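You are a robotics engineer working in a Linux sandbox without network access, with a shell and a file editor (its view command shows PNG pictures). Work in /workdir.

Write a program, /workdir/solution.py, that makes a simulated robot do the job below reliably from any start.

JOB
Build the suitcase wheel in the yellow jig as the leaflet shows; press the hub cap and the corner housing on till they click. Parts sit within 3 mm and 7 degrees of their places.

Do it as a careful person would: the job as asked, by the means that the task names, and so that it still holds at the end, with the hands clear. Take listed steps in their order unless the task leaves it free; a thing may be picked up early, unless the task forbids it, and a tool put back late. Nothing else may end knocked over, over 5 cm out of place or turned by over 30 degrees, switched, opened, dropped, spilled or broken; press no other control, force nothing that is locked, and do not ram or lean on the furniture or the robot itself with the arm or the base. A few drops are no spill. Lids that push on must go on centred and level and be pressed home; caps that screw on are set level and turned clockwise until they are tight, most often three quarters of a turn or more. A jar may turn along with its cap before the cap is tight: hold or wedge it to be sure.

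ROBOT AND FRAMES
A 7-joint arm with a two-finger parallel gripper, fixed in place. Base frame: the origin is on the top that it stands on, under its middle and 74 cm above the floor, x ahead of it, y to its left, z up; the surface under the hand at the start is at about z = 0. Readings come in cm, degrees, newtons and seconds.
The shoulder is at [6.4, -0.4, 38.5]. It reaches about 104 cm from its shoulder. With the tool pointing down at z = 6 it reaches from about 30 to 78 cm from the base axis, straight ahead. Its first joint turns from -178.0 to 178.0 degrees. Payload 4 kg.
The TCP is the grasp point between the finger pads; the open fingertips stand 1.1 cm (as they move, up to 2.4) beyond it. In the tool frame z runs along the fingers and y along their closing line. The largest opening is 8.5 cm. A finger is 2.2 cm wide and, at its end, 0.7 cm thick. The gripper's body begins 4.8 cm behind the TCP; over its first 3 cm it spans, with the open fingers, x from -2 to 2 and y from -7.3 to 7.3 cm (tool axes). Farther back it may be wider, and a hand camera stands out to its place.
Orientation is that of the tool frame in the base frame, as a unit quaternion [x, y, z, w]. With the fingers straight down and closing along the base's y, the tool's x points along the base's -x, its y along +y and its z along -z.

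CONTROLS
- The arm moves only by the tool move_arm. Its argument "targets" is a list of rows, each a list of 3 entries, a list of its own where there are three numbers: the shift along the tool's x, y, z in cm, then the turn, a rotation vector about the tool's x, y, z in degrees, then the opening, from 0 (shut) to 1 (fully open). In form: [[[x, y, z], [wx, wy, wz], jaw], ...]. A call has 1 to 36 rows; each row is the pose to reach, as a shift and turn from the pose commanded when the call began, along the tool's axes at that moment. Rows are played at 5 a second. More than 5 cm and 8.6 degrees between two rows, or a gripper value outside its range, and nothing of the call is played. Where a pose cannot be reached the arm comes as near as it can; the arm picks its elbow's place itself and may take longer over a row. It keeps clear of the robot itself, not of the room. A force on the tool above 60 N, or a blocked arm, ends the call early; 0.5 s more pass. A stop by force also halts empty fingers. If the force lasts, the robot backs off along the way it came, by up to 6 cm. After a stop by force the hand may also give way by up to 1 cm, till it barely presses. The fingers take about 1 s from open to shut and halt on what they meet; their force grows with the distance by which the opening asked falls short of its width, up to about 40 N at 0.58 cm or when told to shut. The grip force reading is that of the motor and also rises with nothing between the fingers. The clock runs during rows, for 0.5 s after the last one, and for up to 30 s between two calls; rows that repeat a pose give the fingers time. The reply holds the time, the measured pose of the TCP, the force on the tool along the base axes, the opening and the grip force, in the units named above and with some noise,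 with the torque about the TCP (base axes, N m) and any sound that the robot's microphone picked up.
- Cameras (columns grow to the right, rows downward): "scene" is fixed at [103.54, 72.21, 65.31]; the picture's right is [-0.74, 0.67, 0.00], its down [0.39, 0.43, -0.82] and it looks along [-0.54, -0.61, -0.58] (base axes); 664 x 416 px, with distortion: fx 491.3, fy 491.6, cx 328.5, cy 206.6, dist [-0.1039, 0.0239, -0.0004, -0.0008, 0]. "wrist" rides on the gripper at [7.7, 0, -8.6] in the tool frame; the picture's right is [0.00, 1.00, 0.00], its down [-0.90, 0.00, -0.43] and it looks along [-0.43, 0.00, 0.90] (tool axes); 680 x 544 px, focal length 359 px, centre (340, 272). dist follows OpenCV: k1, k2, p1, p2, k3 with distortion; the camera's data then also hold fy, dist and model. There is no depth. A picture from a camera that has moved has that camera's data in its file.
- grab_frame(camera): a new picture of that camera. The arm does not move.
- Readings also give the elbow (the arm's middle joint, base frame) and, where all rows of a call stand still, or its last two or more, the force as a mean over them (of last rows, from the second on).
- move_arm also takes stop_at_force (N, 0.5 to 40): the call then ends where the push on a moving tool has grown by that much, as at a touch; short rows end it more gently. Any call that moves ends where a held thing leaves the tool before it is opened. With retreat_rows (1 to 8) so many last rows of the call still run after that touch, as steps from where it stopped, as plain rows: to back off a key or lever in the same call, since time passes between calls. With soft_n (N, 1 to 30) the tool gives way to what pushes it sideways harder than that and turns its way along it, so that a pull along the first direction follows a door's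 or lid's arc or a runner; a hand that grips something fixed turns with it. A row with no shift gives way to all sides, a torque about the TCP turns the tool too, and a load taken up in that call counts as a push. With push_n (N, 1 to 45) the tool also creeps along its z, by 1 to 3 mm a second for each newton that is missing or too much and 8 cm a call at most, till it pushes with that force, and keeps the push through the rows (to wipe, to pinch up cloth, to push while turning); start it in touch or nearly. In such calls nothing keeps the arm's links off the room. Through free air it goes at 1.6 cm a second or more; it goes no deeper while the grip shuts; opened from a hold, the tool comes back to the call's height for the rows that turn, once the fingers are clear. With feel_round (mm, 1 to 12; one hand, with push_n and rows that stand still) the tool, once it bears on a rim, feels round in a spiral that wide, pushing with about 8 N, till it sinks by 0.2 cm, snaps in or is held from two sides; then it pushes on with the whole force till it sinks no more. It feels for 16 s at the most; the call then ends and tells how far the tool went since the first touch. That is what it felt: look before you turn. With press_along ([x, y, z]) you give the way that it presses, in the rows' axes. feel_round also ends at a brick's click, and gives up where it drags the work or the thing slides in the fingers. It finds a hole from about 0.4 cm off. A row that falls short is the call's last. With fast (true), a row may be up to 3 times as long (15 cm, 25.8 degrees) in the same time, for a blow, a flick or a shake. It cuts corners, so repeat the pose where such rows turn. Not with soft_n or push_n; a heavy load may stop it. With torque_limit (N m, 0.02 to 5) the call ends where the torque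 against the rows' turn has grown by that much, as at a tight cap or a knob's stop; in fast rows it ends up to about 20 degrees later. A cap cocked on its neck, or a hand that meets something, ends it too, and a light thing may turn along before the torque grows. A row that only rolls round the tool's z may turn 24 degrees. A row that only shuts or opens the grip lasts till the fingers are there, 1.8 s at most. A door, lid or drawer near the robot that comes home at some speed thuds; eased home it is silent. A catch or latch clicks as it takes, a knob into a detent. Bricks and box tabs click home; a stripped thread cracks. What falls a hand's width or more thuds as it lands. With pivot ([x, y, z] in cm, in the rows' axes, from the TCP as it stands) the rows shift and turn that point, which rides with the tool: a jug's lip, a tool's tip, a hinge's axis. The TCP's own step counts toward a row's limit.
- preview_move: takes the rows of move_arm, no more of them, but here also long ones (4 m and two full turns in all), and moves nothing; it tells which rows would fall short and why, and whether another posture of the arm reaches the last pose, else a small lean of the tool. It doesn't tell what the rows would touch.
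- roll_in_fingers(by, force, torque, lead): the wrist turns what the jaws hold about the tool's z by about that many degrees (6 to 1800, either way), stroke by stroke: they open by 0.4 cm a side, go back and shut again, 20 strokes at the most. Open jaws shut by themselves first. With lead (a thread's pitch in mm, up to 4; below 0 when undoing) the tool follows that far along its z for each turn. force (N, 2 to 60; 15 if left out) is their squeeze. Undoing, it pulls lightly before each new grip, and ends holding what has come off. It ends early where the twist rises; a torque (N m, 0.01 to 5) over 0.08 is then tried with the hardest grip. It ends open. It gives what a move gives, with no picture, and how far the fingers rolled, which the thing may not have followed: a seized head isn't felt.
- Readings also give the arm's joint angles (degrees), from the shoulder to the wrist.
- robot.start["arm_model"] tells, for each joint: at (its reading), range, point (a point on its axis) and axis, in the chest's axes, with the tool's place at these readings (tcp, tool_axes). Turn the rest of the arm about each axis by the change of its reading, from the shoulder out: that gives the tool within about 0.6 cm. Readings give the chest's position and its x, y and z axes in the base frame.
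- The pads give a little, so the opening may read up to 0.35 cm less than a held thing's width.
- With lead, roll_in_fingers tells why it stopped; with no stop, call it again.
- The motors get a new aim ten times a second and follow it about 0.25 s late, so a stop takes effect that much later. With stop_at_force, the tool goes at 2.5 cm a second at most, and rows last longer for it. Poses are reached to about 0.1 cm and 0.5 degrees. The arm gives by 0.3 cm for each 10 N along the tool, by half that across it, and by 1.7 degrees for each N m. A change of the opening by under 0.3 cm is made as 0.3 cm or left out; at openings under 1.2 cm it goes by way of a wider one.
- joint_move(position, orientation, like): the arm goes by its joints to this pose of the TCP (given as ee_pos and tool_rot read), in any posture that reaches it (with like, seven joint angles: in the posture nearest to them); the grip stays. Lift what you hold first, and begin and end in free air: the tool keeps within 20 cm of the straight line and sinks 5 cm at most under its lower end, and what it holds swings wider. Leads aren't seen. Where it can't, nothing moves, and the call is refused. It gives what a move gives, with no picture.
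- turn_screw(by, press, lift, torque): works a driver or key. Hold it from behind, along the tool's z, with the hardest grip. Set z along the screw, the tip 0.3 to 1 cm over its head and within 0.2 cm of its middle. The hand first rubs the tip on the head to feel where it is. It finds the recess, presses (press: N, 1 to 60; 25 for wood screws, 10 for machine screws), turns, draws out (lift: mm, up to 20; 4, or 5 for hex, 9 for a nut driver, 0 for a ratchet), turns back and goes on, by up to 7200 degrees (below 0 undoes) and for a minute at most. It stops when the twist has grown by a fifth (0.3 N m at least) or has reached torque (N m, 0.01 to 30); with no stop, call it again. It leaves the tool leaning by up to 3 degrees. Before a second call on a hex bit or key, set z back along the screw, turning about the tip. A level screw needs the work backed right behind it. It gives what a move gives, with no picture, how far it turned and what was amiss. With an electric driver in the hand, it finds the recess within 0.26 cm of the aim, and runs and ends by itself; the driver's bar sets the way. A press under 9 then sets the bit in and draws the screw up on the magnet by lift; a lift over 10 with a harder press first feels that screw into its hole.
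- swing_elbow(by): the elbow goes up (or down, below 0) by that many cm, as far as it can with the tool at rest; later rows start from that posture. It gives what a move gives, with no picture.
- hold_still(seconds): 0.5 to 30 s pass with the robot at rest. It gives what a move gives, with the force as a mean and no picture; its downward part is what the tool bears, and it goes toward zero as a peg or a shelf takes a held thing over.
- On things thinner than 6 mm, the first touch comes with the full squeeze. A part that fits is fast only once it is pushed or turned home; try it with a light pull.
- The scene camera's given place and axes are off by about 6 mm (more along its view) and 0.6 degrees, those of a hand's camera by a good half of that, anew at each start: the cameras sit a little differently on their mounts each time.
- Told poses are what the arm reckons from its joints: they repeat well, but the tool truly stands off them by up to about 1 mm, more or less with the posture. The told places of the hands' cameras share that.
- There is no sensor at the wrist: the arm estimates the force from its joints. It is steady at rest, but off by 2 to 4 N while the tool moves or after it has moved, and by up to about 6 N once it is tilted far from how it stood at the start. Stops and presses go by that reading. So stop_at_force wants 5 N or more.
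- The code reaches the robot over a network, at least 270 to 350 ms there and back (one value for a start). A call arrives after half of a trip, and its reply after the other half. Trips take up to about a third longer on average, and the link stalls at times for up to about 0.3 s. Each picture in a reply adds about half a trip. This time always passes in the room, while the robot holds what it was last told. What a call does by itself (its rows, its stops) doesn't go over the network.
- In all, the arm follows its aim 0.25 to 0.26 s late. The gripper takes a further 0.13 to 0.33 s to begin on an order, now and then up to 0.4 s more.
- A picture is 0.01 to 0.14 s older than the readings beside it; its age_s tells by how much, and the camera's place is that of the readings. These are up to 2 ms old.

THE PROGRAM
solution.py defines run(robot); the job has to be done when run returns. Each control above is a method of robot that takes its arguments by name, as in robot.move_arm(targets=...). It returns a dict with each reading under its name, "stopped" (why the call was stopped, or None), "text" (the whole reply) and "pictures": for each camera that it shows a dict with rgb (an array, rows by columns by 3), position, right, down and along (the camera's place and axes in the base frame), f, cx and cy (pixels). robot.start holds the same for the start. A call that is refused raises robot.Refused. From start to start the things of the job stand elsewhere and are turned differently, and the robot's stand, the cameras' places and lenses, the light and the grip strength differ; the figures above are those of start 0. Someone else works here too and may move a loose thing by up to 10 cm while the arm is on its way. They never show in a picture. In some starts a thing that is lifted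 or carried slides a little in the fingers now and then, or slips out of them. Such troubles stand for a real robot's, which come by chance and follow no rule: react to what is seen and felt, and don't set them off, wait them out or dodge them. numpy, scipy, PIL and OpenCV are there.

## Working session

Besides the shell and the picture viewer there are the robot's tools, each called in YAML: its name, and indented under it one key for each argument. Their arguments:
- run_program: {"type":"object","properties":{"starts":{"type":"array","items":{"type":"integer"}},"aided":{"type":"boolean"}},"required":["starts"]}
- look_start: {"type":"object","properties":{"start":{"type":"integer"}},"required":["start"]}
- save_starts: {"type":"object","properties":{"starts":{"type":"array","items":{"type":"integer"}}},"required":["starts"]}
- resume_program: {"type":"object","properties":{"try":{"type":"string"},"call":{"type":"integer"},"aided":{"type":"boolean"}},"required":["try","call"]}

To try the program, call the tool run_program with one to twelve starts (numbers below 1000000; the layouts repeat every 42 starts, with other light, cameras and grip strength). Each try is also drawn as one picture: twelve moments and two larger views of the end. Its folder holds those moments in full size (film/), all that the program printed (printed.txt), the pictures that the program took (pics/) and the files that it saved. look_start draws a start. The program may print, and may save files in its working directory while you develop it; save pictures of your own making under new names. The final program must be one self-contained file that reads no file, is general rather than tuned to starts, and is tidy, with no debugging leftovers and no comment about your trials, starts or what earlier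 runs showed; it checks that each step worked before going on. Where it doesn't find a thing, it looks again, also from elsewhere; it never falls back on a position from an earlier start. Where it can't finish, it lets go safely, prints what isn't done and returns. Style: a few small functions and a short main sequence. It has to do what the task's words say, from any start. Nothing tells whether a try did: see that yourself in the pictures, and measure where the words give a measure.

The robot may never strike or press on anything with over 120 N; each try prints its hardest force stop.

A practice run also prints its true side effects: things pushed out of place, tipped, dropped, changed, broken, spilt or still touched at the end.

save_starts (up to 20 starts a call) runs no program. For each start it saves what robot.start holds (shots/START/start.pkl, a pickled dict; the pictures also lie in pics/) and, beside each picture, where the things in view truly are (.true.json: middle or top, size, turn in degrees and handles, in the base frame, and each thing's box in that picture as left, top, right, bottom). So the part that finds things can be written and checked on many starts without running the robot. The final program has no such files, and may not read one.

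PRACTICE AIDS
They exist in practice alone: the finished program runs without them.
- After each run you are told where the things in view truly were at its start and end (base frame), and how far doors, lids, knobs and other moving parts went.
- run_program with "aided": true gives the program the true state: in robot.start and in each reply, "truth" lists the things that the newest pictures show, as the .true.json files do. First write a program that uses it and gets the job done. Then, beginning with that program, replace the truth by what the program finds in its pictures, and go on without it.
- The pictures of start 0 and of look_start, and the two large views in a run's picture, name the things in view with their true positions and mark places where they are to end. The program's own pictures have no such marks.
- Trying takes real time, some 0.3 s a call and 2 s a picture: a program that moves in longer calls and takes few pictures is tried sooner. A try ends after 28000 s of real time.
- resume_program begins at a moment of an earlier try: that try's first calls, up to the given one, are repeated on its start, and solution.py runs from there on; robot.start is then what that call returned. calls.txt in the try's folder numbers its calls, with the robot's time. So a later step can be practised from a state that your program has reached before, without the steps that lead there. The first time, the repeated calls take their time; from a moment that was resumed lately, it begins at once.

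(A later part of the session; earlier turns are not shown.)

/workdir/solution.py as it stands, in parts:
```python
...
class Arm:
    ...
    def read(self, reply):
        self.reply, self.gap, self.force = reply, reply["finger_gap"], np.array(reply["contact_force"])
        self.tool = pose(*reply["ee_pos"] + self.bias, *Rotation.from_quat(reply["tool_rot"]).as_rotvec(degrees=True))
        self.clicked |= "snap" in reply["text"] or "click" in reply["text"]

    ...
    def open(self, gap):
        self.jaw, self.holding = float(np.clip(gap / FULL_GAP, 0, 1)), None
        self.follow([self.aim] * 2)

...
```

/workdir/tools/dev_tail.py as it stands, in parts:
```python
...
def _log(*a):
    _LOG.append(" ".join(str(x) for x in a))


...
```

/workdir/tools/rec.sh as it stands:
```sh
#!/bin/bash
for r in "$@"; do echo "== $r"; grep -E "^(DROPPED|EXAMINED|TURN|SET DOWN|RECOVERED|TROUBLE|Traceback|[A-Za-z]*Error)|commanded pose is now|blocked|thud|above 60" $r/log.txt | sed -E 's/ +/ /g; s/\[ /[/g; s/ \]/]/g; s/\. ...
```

```bash
cd /workdir; W=150 tools/rec.sh runs/027_start*
```

```text
== runs/027_start0
#18 move n=7 t=36.1 p=[46.38, 12.99, 14.48] F=[-0.5, -1.2, -0.7] gap=7.13 el=71 q7=-3 heard: thud
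DROPPED corner housing row 3 of 7 at [43.18 12.01 14.5]
EXAMINED corner housing [49.62 0.79] m 0.53 [49.86 1.01 2.77] lean 90 housing [50.0, 1.0, 2.8] t90
TURN corner housing at [49.57 3.38 2.77] lean 90 polar [45 3 4 -3 35 4.] -> lean 0 slope 55 tip in part [1.5 0.82 -0.57]
SET DOWN corner housing [-0.07 -0.03 0.13] up [0 0 1.] polar [54.93 37.31 3.56 -0.18 -55 -0.18]
RECOVERED corner housing
SET DOWN corner housing [0.01 -0.06 0.08] up [0 0 1.] polar [45.49 57.46 3.1 0.19 -0.01 -30.16]
#67 move n=8 t=172.8 p=[65.15, 10.97, 14.52] F=[-0.2, -2.7, 0.5] gap=3.64 el=63 q7=12 heard: thud
DROPPED wheel fork row 4 of 8 at [66.47 8.82 14.5]
EXAMINED wheel fork [65.91 8.51] m 0.10 [65.39 7.81 2.52] lean 46 fork [65.5, 7.7, 2.2] t83
EXAMINED wheel fork [21.73 11.27] m 0.00 
EXAMINED wheel fork [24.8 -5.75] m 0.00 
EXAMINED wheel fork [34.82 -0.7] m 0.00 
EXAMINED wheel fork [29.74 15.96] m 0.00 bearing [28.4, 13.9, 0.3] t0
EXAMINED wheel fork [33.05 9.36] m 0.00 
EXAMINED wheel fork [22.7 23.28] m 0.00 
EXAMINED wheel fork [33.42 6.83] m 0.00 
TROUBLE wheel fork it was not found
EXAMINED wheel fork [65.76 8.35] m 0.14 [65.45 7.67 2.17] lean 90 fork [65.5, 7.7, 2.2] t83
EXAMINED wheel fork [21.61 11.59] m 0.00 
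EXAMINED wheel fork [24.76 -5.45] m 0.00 
EXAMINED wheel fork [34.83 -0.56] m 0.00 
EXAMINED wheel fork [29.75 16.01] m 0.00 bearing [28.4, 13.9, 0.3] t0
EXAMINED wheel fork [33.13 9.46] m 0.00 
EXAMINED wheel fork [22.69 23.3] m 0.00 
EXAMINED wheel fork [33.56 6.89] m 0.00 
TROUBLE wheel fork it was not found
EXAMINED wheel fork [65.87 8.4] m 0.16 [65.44 7.67 2.15] lean 90 fork [65.5, 7.7, 2.2] t83
TURN wheel fork at [66.68 9.78 1.05] lean 90 polar [57 5 4 5 -36 64.] -> lean 11 slope 56 tip in part [4.9 0.55 -0.26]
SET DOWN wheel fork [-0.01 -0.02 -0.21] up [0.19 0.05 0.98] polar [59.29 39.38 3.01 -1.12 -56.04 -84.07]
RECOVERED wheel fork
SET DOWN wheel fork [-0.02 0.02 0.2] up [0.19 0.05 0.98] polar [47.58 2.35 2.96 -1.03 11.87 4.03]
== runs/027_start12
#18 move n=10 t=39.4 p=[52.32, 16.76, 14.5] F=[-2.4, 0.6, 2.8] gap=7.14 el=69 q7=-6 heard: thud
DROPPED corner housing row 6 of 10 at [50.53 14.87 14.5]
EXAMINED corner housing [65.56 9.56] m 0.34 [65.55 9.79 2.41] lean 90 bearing [63.8, 7.6, 0.3] t0; housing [65.4, 9.8, 2.4] t0
TURN corner housing at [65.56 9.8 0.02] lean 90 polar [60 9 2 0 -0 43.] -> lean 90 slope 0 tip in part [0.11 0 0.]
SET DOWN corner housing [-0.04 -0.05 0.04] up [1 0 0.] polar [55.53 51.14 2.13 -0 0 0.49]
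EXAMINED corner housing [40.6 43.16] m 0.44 [40.67 43.14 2.39] lean 90 housing [40.5, 43.1, 2.4] t0
TURN corner housing at [40.68 43.13 0.] lean 90 polar [55 51 2 0 -45 1.] -> lean 0 slope 45 tip in part [0.86 -0 -0.78]
SET DOWN corner housing [0.06 0.02 0.11] up [0 0 1.] polar [45.55 66.04 3.52 -0.47 45 0.6]
TURN corner housing at [23.62 39.58 2.87] lean 0 polar [44 66 4 -0 0 1.] -> lean 0 slope 0 tip in part [0.8 0 -1.]
SET DOWN corner housing [-0.05 -0.07 0.13] up [0 0 1.] polar [49.98 60.49 3.31 -0 -0 61.14]
RECOVERED corner housing
SET DOWN corner housing [0.07 -0.05 0.] up [0 0 1.] polar [45.51 61.95 3.22 -0.06 -0.1 -30.03]
#102 move n=10 t=287.0 p=[60.65, 21.85, 14.47] F=[-1.7, 1.2, 0.2] gap=3.63 el=65 q7=-22 heard: thud
DROPPED wheel fork row 6 of 10 at [64 20.22 14.5]
EXAMINED wheel fork [68.56 13.12] m 0.35 [68.64 12.48 1.68] lean 30 fork [68.4, 12.5, 1.6] t91
TURN wheel fork at [69.41 15.02 1.31] lean 30 polar [62 10 3 -6 -8 49.] -> lean 11 slope 20 tip in part [5.2 0.66 -0.94]
SET DOWN wheel fork [-0.01 -0.03 -0.01] up [0.19 0.05 0.98] polar [54.9 44.21 3.06 1.97 20.06 50.78]
RECOVERED wheel fork
SET DOWN wheel fork [-0 -0 0.14] up [0.19 0.05 0.98] polar [42.37 31.32 3.29 0.02 1.67 -5.5]
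== runs/027_start3
TROUBLE corner housing it is no longer where it was seen
RECOVERED corner housing
SET DOWN corner housing [-0.09 0.04 0.05] up [0 0 1.] polar [45.5 66.34 3.17 0.11 0.08 -30.46]
DROPPED wheel fork row 6 of 10 at [57.75 21.06 14.5]
EXAMINED wheel fork [85.93 32.55] m 0.46 [86.55 32.98 1.6] lean 91 fork [86.5, 32.9, 1.6] t96
TROUBLE wheel fork the hand has no room to get there
EXAMINED wheel fork [85.81 32.49] m 0.45 [86.54 32.97 1.62] lean 91 fork [86.5, 32.9, 1.6] t96
TROUBLE wheel fork the hand has no room to get there
EXAMINED wheel fork [85.78 32.58] m 0.45 [86.53 32.99 1.63] lean 91 fork [86.5, 32.9, 1.6] t96
TROUBLE wheel fork the hand has no room to get there
== runs/027_start5
#18 move n=9 t=40.5 p=[49.98, 3.95, 14.4] F=[3.2, 0.5, -0.7] gap=7.12 el=71 q7=2 heard: thud
DROPPED corner housing row 5 of 9 at [48.9 2.82 14.5]
EXAMINED corner housing [60.21 4.64] m 0.46 [60.15 4.5 2.44] lean 93 cap [55.7, 4.1, 0.6] t0; housing [60.3, 4.5, 2.5] t3
TURN corner housing at [60.16 4.64 0.05] lean 93 polar [54 5 2 1 -10 -16.] -> lean 90 slope 10 tip in part [0.39 -0.07 0.]
SET DOWN corner housing [0.03 0.1 0.03] up [1 0 0.] polar [40.46 57.52 2.76 10 -0.05 89.73]
EXAMINED corner housing [27.38 34.12] m 0.54 [27.46 34.38 2.37] lean 90 housing [27.6, 34.5, 2.4] t0
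TURN corner housing at [27.45 34.4 -0.02] lean 90 polar [41 58 2 1 40 -1.] -> lean 0 slope 50 tip in part [0.79 0 -0.79]
SET DOWN corner housing [-0 -0.05 0.05] up [0 0 1.] polar [55.41 37.74 3.32 -0.43 -50 -0.49]
RECOVERED corner housing
SET DOWN corner housing [-0.07 -0 0.08] up [0 0 1.] polar [45.39 37.71 3.16 0.18 0.47 -20.54]
DROPPED wheel fork row 7 of 11 at [60.47 11.83 14.5]
EXAMINED wheel fork [71.14 3.57] m 0.24 [70.44 3.13 2.18] lean 90 fork [70.6, 3.2, 2.2] t83
TURN wheel fork at [71.71 5.23 1.09] lean 90 polar [62 1 4 -7 -29 64.] -> lean 11 slope 56 tip in part [5.59 0.24 -0.44]
SET DOWN wheel fork [-0.03 0.01 -0.22] up [0.19 0.05 0.98] polar [40.61 52.14 3.02 14.96 53.49 71.18]
TROUBLE wheel fork it is no longer where it was seen
EXAMINED wheel fork [25.98 34.16] m 0.36 [27.01 33.92 1.53] lean 11 fork [27.1, 34.0, 1.6] t79
RECOVERED wheel fork
SET DOWN wheel fork [-0.06 0.01 0.17] up [0.19 0.05 0.98] polar [42.55 -2.51 3.05 -1.04 11.36 4.4]
== runs/027_start6
#18 move n=10 t=33.8 p=[31.05, 36.92, 14.49] F=[2.8, -0.2, -2.9] gap=7.11 el=71 q7=5 heard: thud
DROPPED corner housing row 6 of 10 at [30.18 33.76 14.5]
EXAMINED corner housing [46.2 32.31] m 0.41 [46.3 32.25 1.31] lean 116 housing [46.4, 32.2, 1.4] t141
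TURN corner housing at [46.48 33.73 3.18] lean 116 polar [53 40 3 -0 26 81.] -> lean 90 slope 59 tip in part [1.45 -0 0.97]
SET DOWN corner housing [0.1 -0.06 -0.13] up [-0.57 -0.82 0.] polar [55.06 83.35 5.37 8.73 -58.03 82.07]
EXAMINED corner housing [13.78 55.98] m 0.57 [13.74 56.18 2.78] lean 90 housing [13.8, 56.1, 2.8] t90
TURN corner housing at [12.28 54.29 2.77] lean 90 polar [55 83 4 -0 -0 -31.] -> lean 90 slope 0 tip in part [0.8 1 -0.]
SET DOWN corner housing [0.01 0.01 -0.1] up [0 -1 0.] polar [40.33 103.6 3.41 0 0 -81.34]
EXAMINED corner housing [-1.87 39.48] m 0.58 [-1.97 39.77 2.84] lean 90 housing [-1.9, 39.7, 2.8] t90
TURN corner housing at [-4.18 38.86 2.83] lean 90 polar [41 103 4 -5 30 10.] -> lean 0 slope 60 tip in part [1.5 0.87 -0.5]
SET DOWN corner housing [0.11 -0.06 -0.11] up [0 0 1.] polar [54.93 82.44 3.63 -0.19 -60 -0.18]
RECOVERED corner housing
SET DOWN corner housing [0.03 0.02 -0.05] up [0 0 1.] polar [45.43 82.69 3.3 0.17 -0.21 -20.47]
#115 move n=10 t=323.7 p=[34.52, 44.18, 14.53] F=[2.3, 0.4, -0.9] gap=3.64 el=68 q7=11 heard: thud
DROPPED wheel fork row 6 of 10 at [37.97 45.04 14.5]
EXAMINED wheel fork [49.06 36.28] m 0.21 [49.12 35.31 1.52] lean 89 fork [49.2, 35.2, 1.5] t63
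TURN wheel fork at [49.59 37.92 1.1] lean 89 polar [54 37 4 -1 14 39.] -> lean 90 slope 14 tip in part [5.52 2.1 -0.19]
SET DOWN wheel fork [-0.07 0.07 0.05] up [0.42 -0.91 0.] polar [39.8 97.96 3.47 -8.67 10.62 80.86]
EXAMINED wheel fork [-3.14 39.35] m 0.35 [-2.36 39.16 1.5] lean 90 fork [-2.3, 39.1, 1.5] t63
TURN wheel fork at [-5.01 39.06 1.07] lean 90 polar [40 98 4 -1 29 72.] -> lean 11 slope 61 tip in part [5.53 1.74 -0.43]
SET DOWN wheel fork [-0.12 -0.02 -0.41] up [0.19 0.05 0.98] polar [54.51 38.97 3.04 0.2 -61.05 91.94]
TROUBLE wheel fork it is no longer where it was seen
EXAMINED wheel fork [47.36 38.82] m 0.29 [47.84 37.91 1.54] lean 12 fork [47.9, 37.8, 1.6] t78
RECOVERED wheel fork
SET DOWN wheel fork [-0.04 -0.01 0.05] up [0.19 0.05 0.98] polar [42.55 101.9 3.08 0.92 11.65 -5.4]
== runs/027_start9
DROPPED corner housing row 13 of 16 at [45.62 11.02 14.5]
EXAMINED corner housing [42.6 17.] m 0.45 [42.84 16.83 3.16] lean 90 housing [43.0, 16.7, 3.2] t0
TURN corner housing at [42.87 16.83 0.77] lean 90 polar [41 25 3 -0 -1 -50.] -> lean 90 slope 0 tip in part [0.11 -0 0.]
SET DOWN corner housing [-0.02 0.01 0.21] up [1 0 0.] polar [61.53 29.55 1.9 -0 0 90.44]
EXAMINED corner housing [59.41 30.42] m 0.43 [59.53 30.28 2.31] lean 90 housing [59.7, 30.1, 2.4] t0
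TURN corner housing at [59.54 30.27 -0.08] lean 90 polar [61 29 2 0 -45 0.] -> lean 0 slope 45 tip in part [0.86 -0 -0.79]
SET DOWN corner housing [-0.13 -0.03 0.18] up [0 0 1.] polar [40.63 59.33 3.34 -0.53 45 0.67]
TURN corner housing at [25.58 32.95 2.69] lean 0 polar [39 59 4 -0 0 1.] -> lean 0 slope 0 tip in part [0.8 0 -1.]
SET DOWN corner housing [0.05 0.02 0.06] up [0 0 1.] polar [40.33 58.65 3.14 -0 -0 81.34]
RECOVERED corner housing
SET DOWN corner housing [-0.01 -0.02 0.21] up [0 0 1.] polar [40.45 60.39 3.04 -0.09 -0.29 -30.49]
#102 move n=13 t=283.4 p=[50.83, 11.85, 14.28] F=[1.7, 0.0, 0.0] gap=3.64 el=70 q7=8 heard: thud
DROPPED wheel fork row 10 of 13 at [50.59 11.97 14.5]
EXAMINED wheel fork [49.95 18.44] m 0.29 [49.45 17.97 2.25] lean 157 fork [49.6, 17.8, 2.2] t69
TURN wheel fork at [50.13 20.34 1.19] lean 157 polar [47 20 5 -2 40 64.] -> lean 90 slope 61 tip in part [5.14 1.36 0.62]
SET DOWN wheel fork [-0.09 -0.01 -0.03] up [0.42 -0.91 0.] polar [61.48 27.82 3.1 3.72 -60.66 119.43]
EXAMINED wheel fork [58.65 32.86] m 0.25 [59.02 32.13 1.46] lean 91 fork [59.2, 32.0, 1.5] t63
TURN wheel fork at [56.94 33.78 1.03] lean 91 polar [63 29 4 -2 -0 -67.] -> lean 90 slope 0 tip in part [5.32 2.16 -0.]
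SET DOWN wheel fork [-0.05 -0.02 0.26] up [0.42 -0.91 0.] polar [62.64 32.92 3.13 -0 -0 77.07]
EXAMINED wheel fork [60.07 30.19] m 0.37 [59.59 31.04 1.46] lean 90 fork [59.7, 30.9, 1.5] t63
TURN wheel fork at [60.49 28.54 1.04] lean 90 polar [62 33 4 2 -30 66.] -> lean 11 slope 61 tip in part [5.64 1.58 -0.33]
SET DOWN wheel fork [-0.16 -0.02 -0.1] up [0.19 0.05 0.98] polar [54.92 31.66 2.88 4.85 -61.13 -80.96]
TROUBLE wheel fork it is no longer where it was seen
EXAMINED wheel fork [51.71 33.31] m 0.24 [52.4 32.44 1.62] lean 13 fork [52.5, 32.3, 1.6] t78
RECOVERED wheel fork
SET DOWN wheel fork [-0.11 0.03 0.27] up [0.19 0.05 0.98] polar [64.35 10.15 3.08 -0.23 1.5 4.05]
```

```bash
cd /workdir; rm -rf /tmp/src_027; cp -r src /tmp/src_027; grep -n "above 60\|60 N" runs/026_start51/log.txt | cut -c1-300; n=$(grep -n "above 60\|60 N" runs/026_start51/log.txt | head -1 | cut -d: -f1); sed -n "$((n-22)),$((n+10))p" runs/026_start51/log.txt | cut -c1-220
```

```text
300:#200 move n=3 t=320.8 p=[51.03, 11.94, 7.0] F=[-0.7, -0.9, 2.5] gap=4.96 el=65 q7=7  stops so far: 1, the hardest at 60 N | stopped in row 2: the force on the tool passed its limit at 60 N (the readings are from after the stop); the commanded pose is now the measured one err=[5, 2, 5] 0.4
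302:#201 move n=2 t=322.4 p=[51.07, 11.94, 6.98] F=[-0.1, -0.8, -0.1] gap=5.96 el=65 q7=7  stops so far: 1, the hardest at 60 N err=[4, 0, -2] 0.0
303:#202 move n=6 t=324.4 p=[51.08, 11.94, 13.96] F=[1.0, 0.0, -0.1] gap=5.96 el=70 q7=4  stops so far: 1, the hardest at 60 N err=[4, 0, -3] 0.2
309:#204 move n=2 t=327.2 p=[51.07, 11.93, 13.92] F=[1.0, 0.0, -0.1] gap=3.84 el=70 q7=4  stops so far: 1, the hardest at 60 N err=[2, -1, -6] 0.0
310:#205 move n=10 t=330.0 p=[40.77, -1.83, 10.95] F=[1.0, 1.1, 0.2] gap=3.84 el=72 q7=25  stops so far: 1, the hardest at 60 N err=[-2, -2, -6] 0.5
316:#208 move n=18 t=336.4 p=[40.83, -1.81, 2.76] F=[-0.6, 0.7, 1.4] gap=3.84 el=65 q7=27 {'stop_at_force': 8} stops so far: 1, the hardest at 60 N err=[3, 1, -8] 0.5
319:#210 move n=12 t=339.8 p=[40.86, -1.81, 2.32] F=[-0.4, 1.2, 1.1] gap=3.84 el=65 q7=27 {'stop_at_force': 6} stops so far: 1, the hardest at 60 N | stopped in row 10: touch err=[5, 5, 67] 0.3
321:#211 move n=2 t=341.1 p=[40.82, -1.95, 2.29] F=[-0.6, 0.1, 0.4] gap=3.84 el=65 q7=27  stops so far: 1, the hardest at 60 N err=[1, -9, -9] 0.4
322:#212 move n=2 t=342.9 p=[40.83, -1.93, 2.44] F=[1.0, -0.4, 2.3] gap=2.2 el=65 q7=27  stops so far: 1, the hardest at 60 N err=[1, -5, 9] 0.4
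325:#214 move n=5 t=345.3 p=[40.83, -1.9, 4.41] F=[1.2, 0.2, -1.9] gap=2.2 el=67 q7=27  stops so far: 1, the hardest at 60 N err=[1, 0, 3] 0.4
327:#215 move n=13 t=348.8 p=[50.82, 11.88, 10.64] F=[-0.6, 0.3, 0.4] gap=2.2 el=68 q7=3  stops so far: 1, the hardest at 60 N err=[-16, -2, -2] 0.4
331:#217 move n=2 t=350.6 p=[50.92, 11.9, 9.81] F=[1.8, -0.1, 2.9] gap=2.2 el=67 q7=4  stops so far: 1, the hardest at 60 N err=[-6, 1, -2] 0.4
335:#219 move n=12 t=354.6 p=[51.0, 11.94, 8.4] F=[1.6, -0.9, 1.6] gap=2.2 el=67 q7=4 {'stop_at_force': 7} stops so far: 1, the hardest at 60 N | stopped in row 12: touch err=[2, 4, 61] 0.3
337:#220 move n=1 t=355.6 p=[51.01, 11.9, 8.38] F=[1.3, -0.7, 5.7] gap=2.2 el=67 q7=4  stops so far: 1, the hardest at 60 N err=[3, 1, 28] 0.3
338:#221 move n=1 t=356.6 p=[51.06, 11.93, 8.36] F=[0.3, -2.0, 12.9] gap=2.2 el=67 q7=4  stops so far: 1, the hardest at 60 N err=[12, 4, 56] 0.3
339:#222 move n=1 t=357.7 p=[51.0, 11.92, 8.26] F=[1.5, -1.5, 17.0] gap=2.2 el=66 q7=4  heard: snap | stops so far: 1, the hardest at 60 N err=[16, 8, 76] 0.5
340:#223 move n=1 t=358.8 p=[51.09, 11.94, 8.25] F=[-1.0, -0.7, 23.2] gap=2.2 el=66 q7=4  stops so far: 1, the hardest at 60 N err=[27, 13, 105] 1.0
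341:#224 move n=3 t=360.3 p=[50.99, 11.89, 8.28] F=[0.5, -0.4, 4.3] gap=2.2 el=67 q7=4  stops so far: 1, the hardest at 60 N err=[1, 0, 3] 0.5
343:#225 move n=2 t=361.9 p=[50.94, 11.9, 8.2] F=[-0.4, -0.3, 1.5] gap=3.08 el=66 q7=4  stops so far: 1, the hardest at 60 N err=[-4, 1, -6] 0.4
344:#226 move n=6 t=363.9 p=[50.89, 11.94, 15.21] F=[1.1, -0.2, -0.2] gap=3.08 el=71 q7=1  stops so far: 1, the hardest at 60 N err=[-8, 4, -3] 0.5
346:#227 move n=2 t=365.9 p=[50.87, 11.93, 15.21] F=[1.2, -0.3, -0.1] gap=7.2 el=71 q7=1  stops so far: 1, the hardest at 60 N err=[-8, 2, -2] 0.4
347:#228 move n=13 t=369.4 p=[25.29, 3.92, 10.43] F=[-0.6, -0.7, 1.7] gap=7.2 el=71 q7=19  stops so far: 1, the hardest at 60 N err=[-7, 10, -10] 0.3
353:#231 move n=16 t=375.5 p=[23.18, 2.49, 3.89] F=[1.3, -0.4, 0.4] gap=7.2 el=64 q7=20 {'stop_at_force': 8} stops so far: 1, the hardest at 60 N err=[-3, 2, -7] 0.3
356:#233 move n=6 t=378.2 p=[23.26, 2.42, 3.34] F=[-0.2, 0.4, 2.2] gap=7.2 el=63 q7=20 {'stop_at_force': 6} stops so far: 1, the hardest at 60 N err=[2, -3, -1] 0.4
357:#234 move n=2 t=380.6 p=[23.27, 2.41, 3.36] F=[-0.3, 0.4, 2.7] gap=5.6 el=63 q7=20  stops so far: 1, the hardest at 60 N err=[2, -3, 1] 0.4
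360:#236 move n=6 t=383.4 p=[23.29, 2.45, 5.32] F=[0.8, -0.5, -0.7] gap=5.6 el=65 q7=20  stops so far: 1, the hardest at 60 N err=[4, 2, -3] 0.4
362:#237 move n=17 t=386.1 p=[33.73, 6.34, 14.46] F=[0.7, -0.9, 0.6] gap=2.48 el=72 q7=13  stops so far: 1, the hardest at 60 N | stopped in row 9: the held thing left the tool; the commanded pose is now the measured one err=lost
364:#238 move n=2 t=388.5 p=[33.75, 6.35, 14.45] F=[1.0, -0.7, 0.6] gap=7.2 el=72 q7=13  stops so far: 1, the hardest at 60 N err=[2, 1, -1] 0.2
365:#239 move n=2 t=389.8 p=[33.75, 6.35, 14.45] F=[0.8, -0.6, 0.6] gap=7.2 el=72 q7=13  stops so far: 1, the hardest at 60 N err=[1, 1, -5] 0.2
366:#240 move n=2 t=391.4 p=[33.72, 6.35, 14.49] F=[0.6, -0.6, 1.6] gap=8.52 el=72 q7=13  stops so far: 1, the hardest at 60 N err=[-2, 0, 0] 0.2
367:#241 move n=9 t=394.0 p=[31.09, 5.72, 33.44] F=[0.1, -0.1, 0.5] gap=8.52 el=79 q7=-6  stops so far: 1, the hardest at 60 N err=[-3, -1, 4] 0.4
370:#243 move n=9 t=397.3 p=[40.72, 11.18, 15.68] F=[0.5, 0.3, 1.3] gap=8.52 el=75 q7=6  stops so far: 1, the hardest at 60 N err=[-3, 1, -4] 0.3
372:#245 move n=8 t=400.3 p=[42.54, 1.3, 15.69] F=[-0.3, -0.5, 0.7] gap=8.52 el=75 q7=21  stops so far: 1, the hardest at 60 N err=[2, -3, -2] 0.3
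374:#247 move n=6 t=402.8 p=[41.07, 6.14, 15.68] F=[0.2, -0.7, 0.3] gap=8.52 el=76 q7=14  stops so far: 1, the hardest at 60 N err=[-5, -2, 4] 0.3
378:#249 move n=8 t=425.5 p=[46.83, 10.83, 33.42] F=[-0.2, -1.3, -0.1] gap=8.52 el=80 q7=4  stops so far: 1, the hardest at 60 N err=[4, 5, 0] 0.2
382:#251 move n=2 t=427.5 p=[46.83, 10.82, 33.4] F=[-0.2, -1.3, -0.1] gap=8.52 el=80 q7=4  stops so far: 1, the hardest at 60 N err=[3, 2, -2] 0.2
383:#252 move n=2 t=428.8 p=[46.83, 10.82, 33.39] F=[0.0, -1.4, -0.2] gap=8.52 el=80 q7=4  stops so far: 1, the hardest at 60 N err=[2, 2, -2] 0.2
384:#253 move n=2 t=430.0 p=[46.83, 10.82, 33.39] F=[-0.2, -1.3, -0.1] gap=8.52 el=80 q7=4  stops so far: 1, the hardest at 60 N err=[1, 1, -2] 0.2
385:#254 move n=8 t=432.6 p=[46.4, 10.7, 13.14] F=[0.5, -0.2, 0.9] gap=8.52 el=70 q7=10  stops so far: 1, the hardest at 60 N err=[-2, 1, -1] 0.3
389:#256 move n=2 t=434.6 p=[46.4, 10.7, 13.17] F=[0.4, -0.3, 0.9] gap=8.52 el=70 q7=10  stops so far: 1, the hardest at 60 N err=[-2, 0, 2] 0.3
390:#257 move n=9 t=437.3 p=[40.81, 6.99, 33.41] F=[1.3, -0.6, 1.1] gap=8.52 el=81 q7=2  stops so far: 1, the hardest at 60 N err=[-5, -5, 2] 0.4
393:#259 move n=8 t=440.4 p=[40.7, 11.15, 15.69] F=[0.9, -0.1, 0.8] gap=8.52 el=75 q7=2  stops so far: 1, the hardest at 60 N err=[-4, -3, -4] 0.3
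395:#261 move n=8 t=443.3 p=[42.51, 1.32, 15.74] F=[1.0, 0.1, 2.1] gap=8.52 el=75 q7=16  stops so far: 1, the hardest at 60 N err=[2, -2, 2] 0.3
397:#263 move n=6 t=445.9 p=[41.11, 6.12, 15.69] F=[0.2, -1.2, 0.8] gap=8.52 el=76 q7=10  stops so far: 1, the hardest at 60 N err=[0, -4, 4] 0.2
401:#265 move n=8 t=469.8 p=[46.83, 10.8, 33.42] F=[0.8, 0.4, 0.5] gap=8.52 el=80 q7=4  stops so far: 1, the hardest at 60 N err=[4, 1, 0] 0.1
405:#267 move n=2 t=471.8 p=[46.83, 10.8, 33.42] F=[0.8, 0.2, 0.4] gap=8.52 el=80 q7=4  stops so far: 1, the hardest at 60 N err=[3, 1, 0] 0.1
406:#268 move n=2 t=473.0 p=[46.83, 10.8, 33.42] F=[0.8, 0.2, 0.4] gap=8.52 el=80 q7=4  stops so far: 1, the hardest at 60 N err=[2, 1, 0] 0.1
407:#269 move n=2 t=474.2 p=[46.83, 10.8, 33.42] F=[0.8, 0.4, 0.5] gap=8.52 el=80 q7=4  stops so far: 1, the hardest at 60 N err=[1, 0, 0] 0.1
408:#270 move n=8 t=476.8 p=[46.37, 10.66, 13.19] F=[1.4, 0.4, 0.8] gap=8.52 el=70 q7=8  stops so far: 1, the hardest at 60 N err=[-3, -4, 2] 0.3
412:#272 move n=2 t=478.9 p=[46.37, 10.67, 13.22] F=[1.6, 0.5, 0.8] gap=8.52 el=70 q7=8  stops so far: 1, the hardest at 60 N err=[-2, -2, 4] 0.3
413:#273 move n=9 t=481.5 p=[40.85, 7.03, 33.4] F=[1.7, 0.0, 0.0] gap=8.52 el=80 q7=2  stops so far: 1, the hardest at 60 N err=[0, -2, 0] 0.4
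416:#275 move n=8 t=484.6 p=[40.69, 11.22, 15.68] F=[1.3, 0.7, 1.3] gap=8.52 el=75 q7=-2  stops so far: 1, the hardest at 60 N err=[-6, 5, -4] 0.2
418:#277 move n=8 t=487.5 p=[42.5, 1.35, 15.69] F=[0.8, 1.0, 1.3] gap=8.52 el=75 q7=16  stops so far: 1, the hardest at 60 N err=[-1, 2, -2] 0.2
420:#279 move n=6 t=490.0 p=[41.15, 6.19, 15.67] F=[0.9, -1.1, -0.6] gap=8.52 el=76 q7=9  stops so far: 1, the hardest at 60 N err=[4, 3, 3] 0.2
424:#281 move n=8 t=512.7 p=[46.82, 10.86, 33.48] F=[-0.1, -0.3, -0.1] gap=8.52 el=80 q7=3  stops so far: 1, the hardest at 60 N err=[4, 3, 6] 0.2
428:#283 move n=2 t=514.6 p=[46.81, 10.86, 33.45] F=[0.0, -0.5, -0.1] gap=8.52 el=80 q7=3  stops so far: 1, the hardest at 60 N err=[1, 2, 2] 0.2
429:#284 move n=2 t=515.8 p=[46.8, 10.86, 33.45] F=[-0.2, -0.3, -0.2] gap=8.52 el=80 q7=3  stops so far: 1, the hardest at 60 N err=[0, 2, 1] 0.2
430:#285 move n=2 t=517.0 p=[46.81, 10.86, 33.45] F=[-0.1, -0.3, -0.1] gap=8.52 el=80 q7=3  stops so far: 1, the hardest at 60 N err=[1, 1, 1] 0.2
431:#286 move n=8 t=519.4 p=[46.32, 10.69, 13.16] F=[-0.3, -0.3, 1.4] gap=8.52 el=70 q7=5  stops so far: 1, the hardest at 60 N err=[-9, -4, -1] 0.3
435:#288 move n=2 t=521.5 p=[46.33, 10.69, 13.18] F=[-0.3, -0.3, 1.5] gap=8.52 el=70 q7=5  stops so far: 1, the hardest at 60 N err=[-5, -3, 1] 0.3
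436:#289 move n=9 t=524.2 p=[40.88, 7.04, 33.36] F=[0.2, -1.8, 0.8] gap=8.52 el=80 q7=1  stops so far: 1, the hardest at 60 N err=[1, -1, -6] 0.3
439:#291 move n=8 t=527.3 p=[40.7, 11.19, 15.71] F=[0.2, -1.7, 1.8] gap=8.52 el=75 q7=-5  stops so far: 1, the hardest at 60 N err=[-5, 0, -2] 0.3
441:#293 move n=8 t=530.2 p=[42.52, 1.36, 15.69] F=[0.6, 1.0, 2.4] gap=8.52 el=75 q7=10  stops so far: 1, the hardest at 60 N err=[1, 0, -5] 0.3
443:#295 move n=6 t=532.7 p=[41.15, 6.17, 15.68] F=[1.4, -0.7, 0.6] gap=8.52 el=76 q7=3  stops so far: 1, the hardest at 60 N err=[4, -2, 3] 0.2
447:#297 move n=8 t=556.9 p=[46.81, 10.87, 33.45] F=[0.0, -1.3, 1.6] gap=8.52 el=80 q7=0  stops so far: 1, the hardest at 60 N err=[3, 6, 3] 0.1
451:#299 move n=2 t=558.9 p=[46.81, 10.85, 33.42] F=[0.1, -1.4, 1.6] gap=8.52 el=80 q7=0  stops so far: 1, the hardest at 60 N err=[2, 2, -1] 0.1
452:#300 move n=2 t=560.1 p=[46.81, 10.85, 33.42] F=[-0.1, -1.4, 1.5] gap=8.52 el=80 q7=0  stops so far: 1, the hardest at 60 N err=[2, 1, 0] 0.1
453:#301 move n=2 t=561.3 p=[46.81, 10.85, 33.42] F=[-0.1, -1.3, 1.7] gap=8.52 el=80 q7=0  stops so far: 1, the hardest at 60 N err=[1, 1, 0] 0.1
454:#302 move n=8 t=563.8 p=[46.4, 10.68, 13.18] F=[2.1, -1.2, 0.9] gap=8.52 el=70 q7=2  stops so far: 1, the hardest at 60 N err=[1, -4, 0] 0.1
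458:#304 move n=2 t=565.9 p=[46.39, 10.68, 13.16] F=[1.7, -1.2, 0.9] gap=8.52 el=70 q7=2  stops so far: 1, the hardest at 60 N err=[0, -3, -2] 0.1
459:#305 move n=9 t=568.6 p=[40.84, 7.02, 33.39] F=[0.8, -0.3, 0.7] gap=8.52 el=80 q7=1  stops so far: 1, the hardest at 60 N err=[-3, -3, -2] 0.2
462:#307 move n=8 t=571.7 p=[40.68, 11.19, 15.73] F=[1.4, -0.1, 0.3] gap=8.52 el=76 q7=-9  stops so far: 1, the hardest at 60 N err=[-1, 1, 1] 0.1
464:#309 move n=8 t=574.6 p=[42.43, 1.3, 15.73] F=[0.3, 1.0, 0.0] gap=8.52 el=75 q7=6  stops so far: 1, the hardest at 60 N err=[-3, -5, 2] 0.2
466:#311 move n=6 t=577.2 p=[41.11, 6.23, 15.64] F=[1.2, -1.0, 0.5] gap=8.52 el=76 q7=-1  stops so far: 1, the hardest at 60 N err=[3, 6, 1] 0.3
470:#313 move n=8 t=601.1 p=[46.86, 10.77, 33.43] F=[0.8, 0.2, 0.7] gap=8.52 el=80 q7=-0  stops so far: 1, the hardest at 60 N err=[6, -4, 0] 0.2
474:#315 move n=2 t=603.1 p=[46.85, 10.76, 33.39] F=[0.9, 0.1, 0.8] gap=8.52 el=80 q7=-0  stops so far: 1, the hardest at 60 N err=[3, -4, -4] 0.2
475:#316 move n=2 t=604.3 p=[46.85, 10.76, 33.39] F=[0.9, -0.1, 0.6] gap=8.52 el=80 q7=-0  stops so far: 1, the hardest at 60 N err=[2, -2, -3] 0.2
476:#317 move n=2 t=605.5 p=[46.85, 10.76, 33.39] F=[0.7, 0.0, 0.7] gap=8.52 el=80 q7=-0  stops so far: 1, the hardest at 60 N err=[2, -2, -2] 0.2
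477:#318 move n=8 t=608.0 p=[46.38, 10.77, 13.15] F=[0.2, -0.5, 1.7] gap=8.52 el=70 q7=-0  stops so far: 1, the hardest at 60 N err=[-6, 6, -2] 0.1
481:#320 move n=2 t=610.0 p=[46.38, 10.79, 13.19] F=[0.5, -0.3, 1.2] gap=8.52 el=70 q7=-0  stops so far: 1, the hardest at 60 N err=[-4, 6, 3] 0.1
482:#321 move n=9 t=612.7 p=[40.86, 7.01, 33.38] F=[1.2, 0.4, 0.2] gap=8.52 el=80 q7=0  stops so far: 1, the hardest at 60 N err=[-2, -4, -3] 0.2
485:#323 move n=8 t=615.8 p=[40.62, 11.13, 15.74] F=[-0.1, -0.9, 1.9] gap=8.52 el=76 q7=-12  stops so far: 1, the hardest at 60 N err=[-5, -1, 1] 0.3
487:#325 move n=8 t=618.7 p=[42.39, 1.35, 15.77] F=[-0.1, 0.3, 0.8] gap=8.52 el=75 q7=3  stops so far: 1, the hardest at 60 N err=[-3, 4, 4] 0.3
489:#327 move n=6 t=621.1 p=[41.1, 6.13, 15.67] F=[0.5, -0.3, 1.2] gap=8.52 el=76 q7=-4  stops so far: 1, the hardest at 60 N err=[6, -2, 2] 0.4
493:#329 move n=8 t=643.1 p=[46.8, 10.82, 33.48] F=[1.0, -0.7, -1.2] gap=8.52 el=80 q7=-1  stops so far: 1, the hardest at 60 N err=[1, 2, 6] 0.1
497:#331 move n=2 t=645.1 p=[46.79, 10.82, 33.45] F=[1.2, -0.7, -1.1] gap=8.52 el=80 q7=-1  stops so far: 1, the hardest at 60 N err=[-1, 1, 1] 0.1
498:#332 move n=2 t=646.3 p=[46.79, 10.82, 33.45] F=[1.0, -0.6, -1.0] gap=8.52 el=80 q7=-1  stops so far: 1, the hardest at 60 N err=[0, 1, 1] 0.1
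499:#333 move n=2 t=647.5 p=[46.79, 10.82, 33.45] F=[0.9, -0.9, -1.1] gap=8.52 el=80 q7=-1  stops so far: 1, the hardest at 60 N err=[0, 1, 1] 0.1
500:#334 move n=8 t=649.9 p=[46.4, 10.72, 13.16] F=[-0.7, -0.4, 1.0] gap=8.52 el=70 q7=-4  stops so far: 1, the hardest at 60 N err=[-1, 1, -3] 0.1
504:#336 move n=2 t=652.0 p=[46.41, 10.72, 13.18] F=[-0.9, -0.6, 1.0] gap=8.52 el=70 q7=-4  stops so far: 1, the hardest at 60 N err=[1, 1, 0] 0.1
505:#337 move n=9 t=654.6 p=[40.89, 7.04, 33.34] F=[0.6, 0.6, 2.3] gap=8.52 el=80 q7=0  stops so far: 1, the hardest at 60 N err=[2, -1, -5] 0.3
508:#339 move n=8 t=657.7 p=[40.71, 11.13, 15.66] F=[0.8, -0.9, 1.2] gap=8.52 el=75 q7=-17  stops so far: 1, the hardest at 60 N err=[-2, -4, -4] 0.3
510:#341 move n=8 t=660.7 p=[42.5, 1.36, 15.68] F=[0.3, 1.0, 1.2] gap=8.52 el=75 q7=-2  stops so far: 1, the hardest at 60 N err=[1, 4, -2] 0.3
512:#343 move n=6 t=663.2 p=[41.11, 6.14, 15.68] F=[1.3, -1.3, 1.5] gap=8.52 el=76 q7=-9  stops so far: 1, the hardest at 60 N err=[0, 0, 6] 0.1
516:#345 move n=8 t=685.2 p=[46.78, 10.8, 33.44] F=[0.5, -1.8, 0.2] gap=8.52 el=80 q7=-3  stops so far: 1, the hardest at 60 N err=[-1, 0, 1] 0.3
520:#347 move n=2 t=687.1 p=[46.77, 10.79, 33.42] F=[0.6, -1.8, 0.1] gap=8.52 el=80 q7=-3  stops so far: 1, the hardest at 60 N err=[-2, -1, -1] 0.3
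521:#348 move n=2 t=688.4 p=[46.77, 10.79, 33.42] F=[0.5, -1.9, 0.0] gap=8.52 el=80 q7=-3  stops so far: 1, the hardest at 60 N err=[-1, -1, -1] 0.3
522:#349 move n=2 t=689.6 p=[46.77, 10.79, 33.42] F=[0.6, -1.8, 0.0] gap=8.52 el=80 q7=-3  stops so far: 1, the hardest at 60 N err=[-1, -1, -1] 0.3
523:#350 move n=8 t=692.0 p=[46.43, 10.74, 13.12] F=[0.9, 0.7, 0.9] gap=8.52 el=70 q7=-7  stops so far: 1, the hardest at 60 N err=[2, 3, -3] 0.2
527:#352 move n=2 t=694.1 p=[46.43, 10.74, 13.11] F=[0.6, 0.8, 1.0] gap=8.52 el=70 q7=-7  stops so far: 1, the hardest at 60 N err=[2, 2, -3] 0.2
528:#353 move n=9 t=696.8 p=[40.89, 7.03, 33.44] F=[0.8, -2.1, 0.6] gap=8.52 el=81 q7=1  stops so far: 1, the hardest at 60 N err=[3, -3, 2] 0.2
531:#355 move n=8 t=700.0 p=[40.71, 11.11, 15.69] F=[1.1, -0.8, 2.0] gap=8.52 el=75 q7=-21  stops so far: 1, the hardest at 60 N err=[-4, -5, -4] 0.2
533:#357 move n=8 t=702.9 p=[42.53, 1.36, 15.73] F=[1.2, 1.5, 0.5] gap=8.52 el=75 q7=-5  stops so far: 1, the hardest at 60 N err=[2, 4, 1] 0.2
535:#359 move n=6 t=705.4 p=[41.18, 6.16, 15.72] F=[0.5, -1.2, 2.7] gap=8.52 el=76 q7=-13  stops so far: 1, the hardest at 60 N err=[5, 0, 7] 0.4
539:#361 move n=8 t=728.0 p=[46.76, 10.81, 33.43] F=[-0.1, -0.2, 0.6] gap=8.52 el=80 q7=-4  stops so far: 1, the hardest at 60 N err=[-4, 2, 0] 0.2
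543:#363 move n=2 t=730.0 p=[46.76, 10.8, 33.41] F=[0.1, -0.2, 0.5] gap=8.52 el=80 q7=-4  stops so far: 1, the hardest at 60 N err=[-3, 1, -2] 0.2
544:#364 move n=2 t=731.3 p=[46.76, 10.8, 33.41] F=[0.1, -0.2, 0.5] gap=8.52 el=80 q7=-4  stops so far: 1, the hardest at 60 N err=[-2, 0, -1] 0.2
545:#365 move n=2 t=732.5 p=[46.76, 10.8, 33.41] F=[0.0, -0.3, 0.6] gap=8.52 el=80 q7=-4  stops so far: 1, the hardest at 60 N err=[-1, 0, -1] 0.2
546:#366 move n=8 t=735.0 p=[46.4, 10.7, 13.1] F=[0.9, -0.5, 2.2] gap=8.52 el=70 q7=-10  stops so far: 1, the hardest at 60 N err=[-1, 0, -9] 0.2
550:#368 move n=2 t=737.0 p=[46.38, 10.69, 13.14] F=[0.6, -0.6, 1.5] gap=8.52 el=70 q7=-10  stops so far: 1, the hardest at 60 N err=[-3, -1, -2] 0.1
551:#369 move n=9 t=739.6 p=[40.93, 7.03, 33.43] F=[0.9, 0.9, 0.4] gap=8.52 el=80 q7=0  stops so far: 1, the hardest at 60 N err=[7, -2, 4] 0.4
554:#371 move n=8 t=742.7 p=[40.71, 11.13, 15.71] F=[0.5, -0.7, 0.9] gap=8.52 el=75 q7=-24  stops so far: 1, the hardest at 60 N err=[-4, -4, -2] 0.3
556:#373 move n=8 t=745.6 p=[42.53, 1.38, 15.74] F=[1.0, 1.8, 0.9] gap=8.52 el=75 q7=-8  stops so far: 1, the hardest at 60 N err=[3, 4, 2] 0.3
558:#375 move n=6 t=748.2 p=[41.13, 6.09, 15.64] F=[2.0, -2.7, 0.3] gap=8.52 el=76 q7=-17  stops so far: 1, the hardest at 60 N err=[2, -8, 0] 0.2
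562:#377 move n=8 t=772.8 p=[46.85, 10.76, 33.42] F=[-1.2, -1.6, 0.5] gap=8.52 el=80 q7=-6  stops so far: 1, the hardest at 60 N err=[7, 3, 1] 0.2
566:#379 move n=2 t=774.8 p=[46.84, 10.75, 33.4] F=[-1.0, -1.7, 0.5] gap=8.52 el=80 q7=-6  stops so far: 1, the hardest at 60 N err=[4, 1, -1] 0.3
567:#380 move n=2 t=776.0 p=[46.84, 10.75, 33.4] F=[-1.0, -1.7, 0.6] gap=8.52 el=80 q7=-6  stops so far: 1, the hardest at 60 N err=[3, 1, -1] 0.3
568:#381 move n=2 t=777.2 p=[46.84, 10.75, 33.4] F=[-0.9, -1.7, 0.6] gap=8.52 el=80 q7=-6  stops so far: 1, the hardest at 60 N err=[2, 0, -1] 0.3
569:#382 move n=8 t=779.6 p=[46.31, 10.69, 13.09] F=[1.1, -0.8, 3.3] gap=8.52 el=70 q7=-14  stops so far: 1, the hardest at 60 N err=[-8, 3, -8] 0.2
573:#384 move n=2 t=781.8 p=[46.32, 10.69, 13.13] F=[1.1, -0.8, 3.2] gap=8.52 el=70 q7=-14  stops so far: 1, the hardest at 60 N err=[-5, 2, -1] 0.2
574:#385 move n=9 t=784.5 p=[40.88, 7.04, 33.42] F=[0.8, -0.9, 0.2] gap=8.52 el=80 q7=-1  stops so far: 1, the hardest at 60 N err=[1, 0, 3] 0.1
577:#387 move n=8 t=787.7 p=[40.68, 11.16, 15.72] F=[0.3, -1.0, 1.9] gap=8.52 el=75 q7=-29  stops so far: 1, the hardest at 60 N err=[-3, 1, 1] 0.3
579:#389 move n=8 t=790.7 p=[42.48, 1.27, 15.71] F=[1.5, 0.9, 0.3] gap=8.52 el=75 q7=-15  stops so far: 1, the hardest at 60 N err=[1, -5, 1] 0.3
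581:#391 move n=6 t=793.2 p=[41.09, 6.11, 15.62] F=[1.4, -1.6, 1.8] gap=8.52 el=76 q7=-24  stops so far: 1, the hardest at 60 N err=[0, -3, -1] 0.2
585:#393 move n=8 t=818.1 p=[46.81, 10.83, 33.4] F=[-0.5, -0.4, 1.8] gap=8.52 el=80 q7=-8  stops so far: 1, the hardest at 60 N err=[1, 6, -2] 0.3
589:#395 move n=2 t=820.1 p=[46.8, 10.82, 33.38] F=[-0.4, -0.4, 2.0] gap=8.52 el=80 q7=-8  stops so far: 1, the hardest at 60 N err=[0, 4, -4] 0.3
590:#396 move n=2 t=821.4 p=[46.8, 10.82, 33.38] F=[-0.5, -0.4, 1.9] gap=8.52 el=80 q7=-8  stops so far: 1, the hardest at 60 N err=[0, 2, -2] 0.3
#186 picture 43 wrist
   measure upper wheel [28.86 22.7   0.02] d [ 0.03 -0.05 -0.01] tilt [0.29 0.19] m 0.75
#187 move n=6 t=299.9 p=[28.77, 22.6, 2.4] F=[0.5, 0.7, 1.3] gap=6.56 el=65 q7=12 {'stop_at_force': 6}  err=[-3, 4, 1] 0.4
#188 move n=2 t=302.3 p=[28.77, 22.58, 2.44] F=[1.1, -1.1, 1.8] gap=4.96 el=65 q7=12   err=[-2, 1, 4] 0.3
#189 picture 44 wrist
   track upper wheel [ 0.01 -0.    2.41] d [-0. -0.  0.] [0. 0. 0.] m 0.72
#190 move n=6 t=305.0 p=[28.72, 22.56, 4.39] F=[0.7, -0.6, -1.3] gap=4.96 el=67 q7=12   err=[-7, -1, -2] 0.4
   seat tool yaw in jig -180 [ 46.69  15.     6.9   -0.04  -0.59 -14.99]
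#191 move n=15 t=308.9 p=[51.03, 11.95, 10.07] F=[0.4, 0.3, 0.8] gap=4.96 el=67 q7=6   err=[0, 2, 2] 0.3
#192 picture 45 wrist
   track upper wheel [ 0.01 -0.    2.41] d [ 0.01 -0.05  0.  ] [ 0. -0. -0.] m 0.69
   jig [51.14 12.08 -0.01] yaw 179.92 [-0.13 -0.12] m 0.77
#193 move n=2 t=310.9 p=[51.02, 11.91, 9.21] F=[0.7, 0.1, 1.9] gap=4.96 el=67 q7=7   err=[2, -1, -4] 0.2
#194 picture 46 wrist
   track upper wheel [ 0.01 -0.    2.41] d [ 0.    0.01 -0.  ] [ 0. -0. -0.] m 0.69
   jig [51.13 12.08 -0.02] yaw -179.97 [-0.09 -0.13] m 0.74
#195 move n=16 t=315.5 p=[51.06, 11.91, 7.46] F=[1.1, 0.3, 1.6] gap=4.96 el=66 q7=7 {'stop_at_force': 7} stopped in row 14: touch err=[8, -1, 107] 0.3
ENDED AT upper wheel [-0.09  0.    0.57] stroke 1.65 aside (0, 0)
#196 move n=1 t=316.5 p=[50.96, 11.95, 7.13] F=[1.9, -0.6, 1.2] gap=4.96 el=66 q7=7   err=[-2, 4, -3] 0.3
#197 move n=1 t=317.6 p=[50.99, 11.84, 6.99] F=[0.2, 1.1, 2.0] gap=4.96 el=65 q7=7   err=[-2, -4, 14] 0.3
#198 move n=1 t=318.7 p=[50.99, 11.88, 6.96] F=[-0.9, -0.8, 10.4] gap=4.96 el=66 q7=7   err=[0, -7, 37] 0.1
#199 move n=1 t=319.7 p=[51.07, 11.93, 6.95] F=[-1.6, 0.0, 16.1] gap=4.96 el=65 q7=7   err=[12, -4, 66] 0.3
#200 move n=3 t=320.8 p=[51.03, 11.94, 7.0] F=[-0.7, -0.9, 2.5] gap=4.96 el=65 q7=7  stops so far: 1, the hardest at 60 N | stopped in row 2: the force on the tool passed its limit at 60 N (the readings are from after th
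PUSHED TO [-0.04 -0.01  0.11] False
#201 move n=2 t=322.4 p=[51.07, 11.94, 6.98] F=[-0.1, -0.8, -0.1] gap=5.96 el=65 q7=7  stops so far: 1, the hardest at 60 N err=[4, 0, -2] 0.0
#202 move n=6 t=324.4 p=[51.08, 11.94, 13.96] F=[1.0, 0.0, -0.1] gap=5.96 el=70 q7=4  stops so far: 1, the hardest at 60 N err=[4, 0, -3] 0.2
#203 picture 47 wrist
   jig [51.12 12.07  0.  ] yaw 179.96 [-0.17 -0.08] m 0.77
RESTS AT [-0.07 -0.02  0.07] 0.77 mark 1.00 lean 0.3
   absent hub cap [-0.01 -0.01  0.69] 0.31 mark 0.44 lean 0.0
   grip hub cap at [40.89 -1.67 -0.12] lean 0 polar [34.93 -2.74  2.33 -0.   -0.    2.74]
#204 move n=2 t=327.2 p=[51.07, 11.93, 13.92] F=[1.0, 0.0, -0.1] gap=3.84 el=70 q7=4  stops so far: 1, the hardest at 60 N err=[2, -1, -6] 0.0
#205 move n=10 t=330.0 p=[40.77, -1.83, 10.95] F=[1.0, 1.1, 0.2] gap=3.84 el=72 q7=25  stops so far: 1, the hardest at 60 N err=[-2, -2, -6] 0.5
```

```bash
cd /workdir; cat > build.sh <<'EOF'
#!/bin/bash
cd /workdir
if [ -z "$1" ]; then cat src/[a-z]_*.py | grep -v '^ *_log(' > solution.py; exit; fi
cat src/[a-z]_*.py tools/dev_tail.py > solution.py
if [ -n "$2" ]; then cat "$2" >> solution.py; fi
EOF
./build.sh; grep -c _log solution.py; awk 'length>120 {print FILENAME":"FNR": "length}' src/*.py | tr '\n' ' '; echo; grep -nE " +$" solution.py | head
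python3 - <<'EOF'
import ast,re,collections
src=open('/workdir/solution.py').read(); t=ast.parse(src)
names=collections.Counter(re.findall(r'\w+',src))
for n in ast.walk(t):
    if isinstance(n,(ast.FunctionDef,ast.ClassDef)) and names[n.name]<2: print('unused',n.name)
    if isinstance(n,ast.Name) and isinstance(n.ctx,ast.Store) and names[n.id]<2: print('unused var',n.id)
    if isinstance(n,ast.FunctionDef):
        used={m.id for m in ast.walk(n) if isinstance(m,ast.Name) and isinstance(m.ctx,ast.Load)}
        for a in n.args.args:
            if a.arg not in used and a.arg!='self': print('unused arg',n.name,a.arg)
        for m in ast.walk(n):
            if isinstance(m,ast.Name) and isinstance(m.ctx,ast.Store) and m.id not in used and m.id!='_': print('unused local',n.name,m.id)
print([ (n.name) for n in ast.walk(t) if isinstance(n,ast.FunctionDef) and not ast.get_docstring(n)])
print(max((n.end_lineno-n.lineno,n.name) for n in ast.walk(t) if isinstance(n,ast.FunctionDef)))
EOF
cat tools/sub.py
```

```text
0
src/b_models.py:79: 122 src/c_vision.py:9: 122 src/c_vision.py:166: 126 src/e_find.py:10: 138 src/e_find.py:24: 123 src/e_find.py:77: 121 src/e_find.py:83: 127 src/e_find.py:151: 128 src/e_find.py:213: 123 src/f_plan.py:87: 121 src/f_plan.py:107: 121 src/f_plan.py:118: 124 src/g_work.py:53: 124 src/g_work.py:101: 122 src/g_work.py:296: 136 
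unused run
unused arg segments eye
unused var PIN_TIP
['apply', 'yaw_of', 'wrap', 'circle', 'box', 'ring', 'rings', 'hidden', 'skeleton', 'leaning', 'pads', 'sample', 'ranked', 'heading', 'raised', 'backed', 'from_polar', 'line', 'find_jig', 'overlap', 'opening', 'way_in', 'way_down', 'look_at', 'scene_picture', 'view', 'sight_jig', 'offset_of', 'run', '__init__', 'distance', 'segments', '__init__', 'segments', 'edges', 'points', '__init__', 'pixels', 'shows', 'colours', '__init__', 'read', 'move', 'open', 'fit', 'deepened', 'rod', 'dullness', '__init__', 'stack', 'surroundings', 'fixed', 'places', 'notice_leaflet']
(26, 'recognise')
def sub(p,*pairs):
    s=open(p).read()
    for a,b in pairs:
        assert s.count(a)==1,(p,a,s.count(a))
        s=s.replace(a,b)
    open(p,'w').write(s)
```

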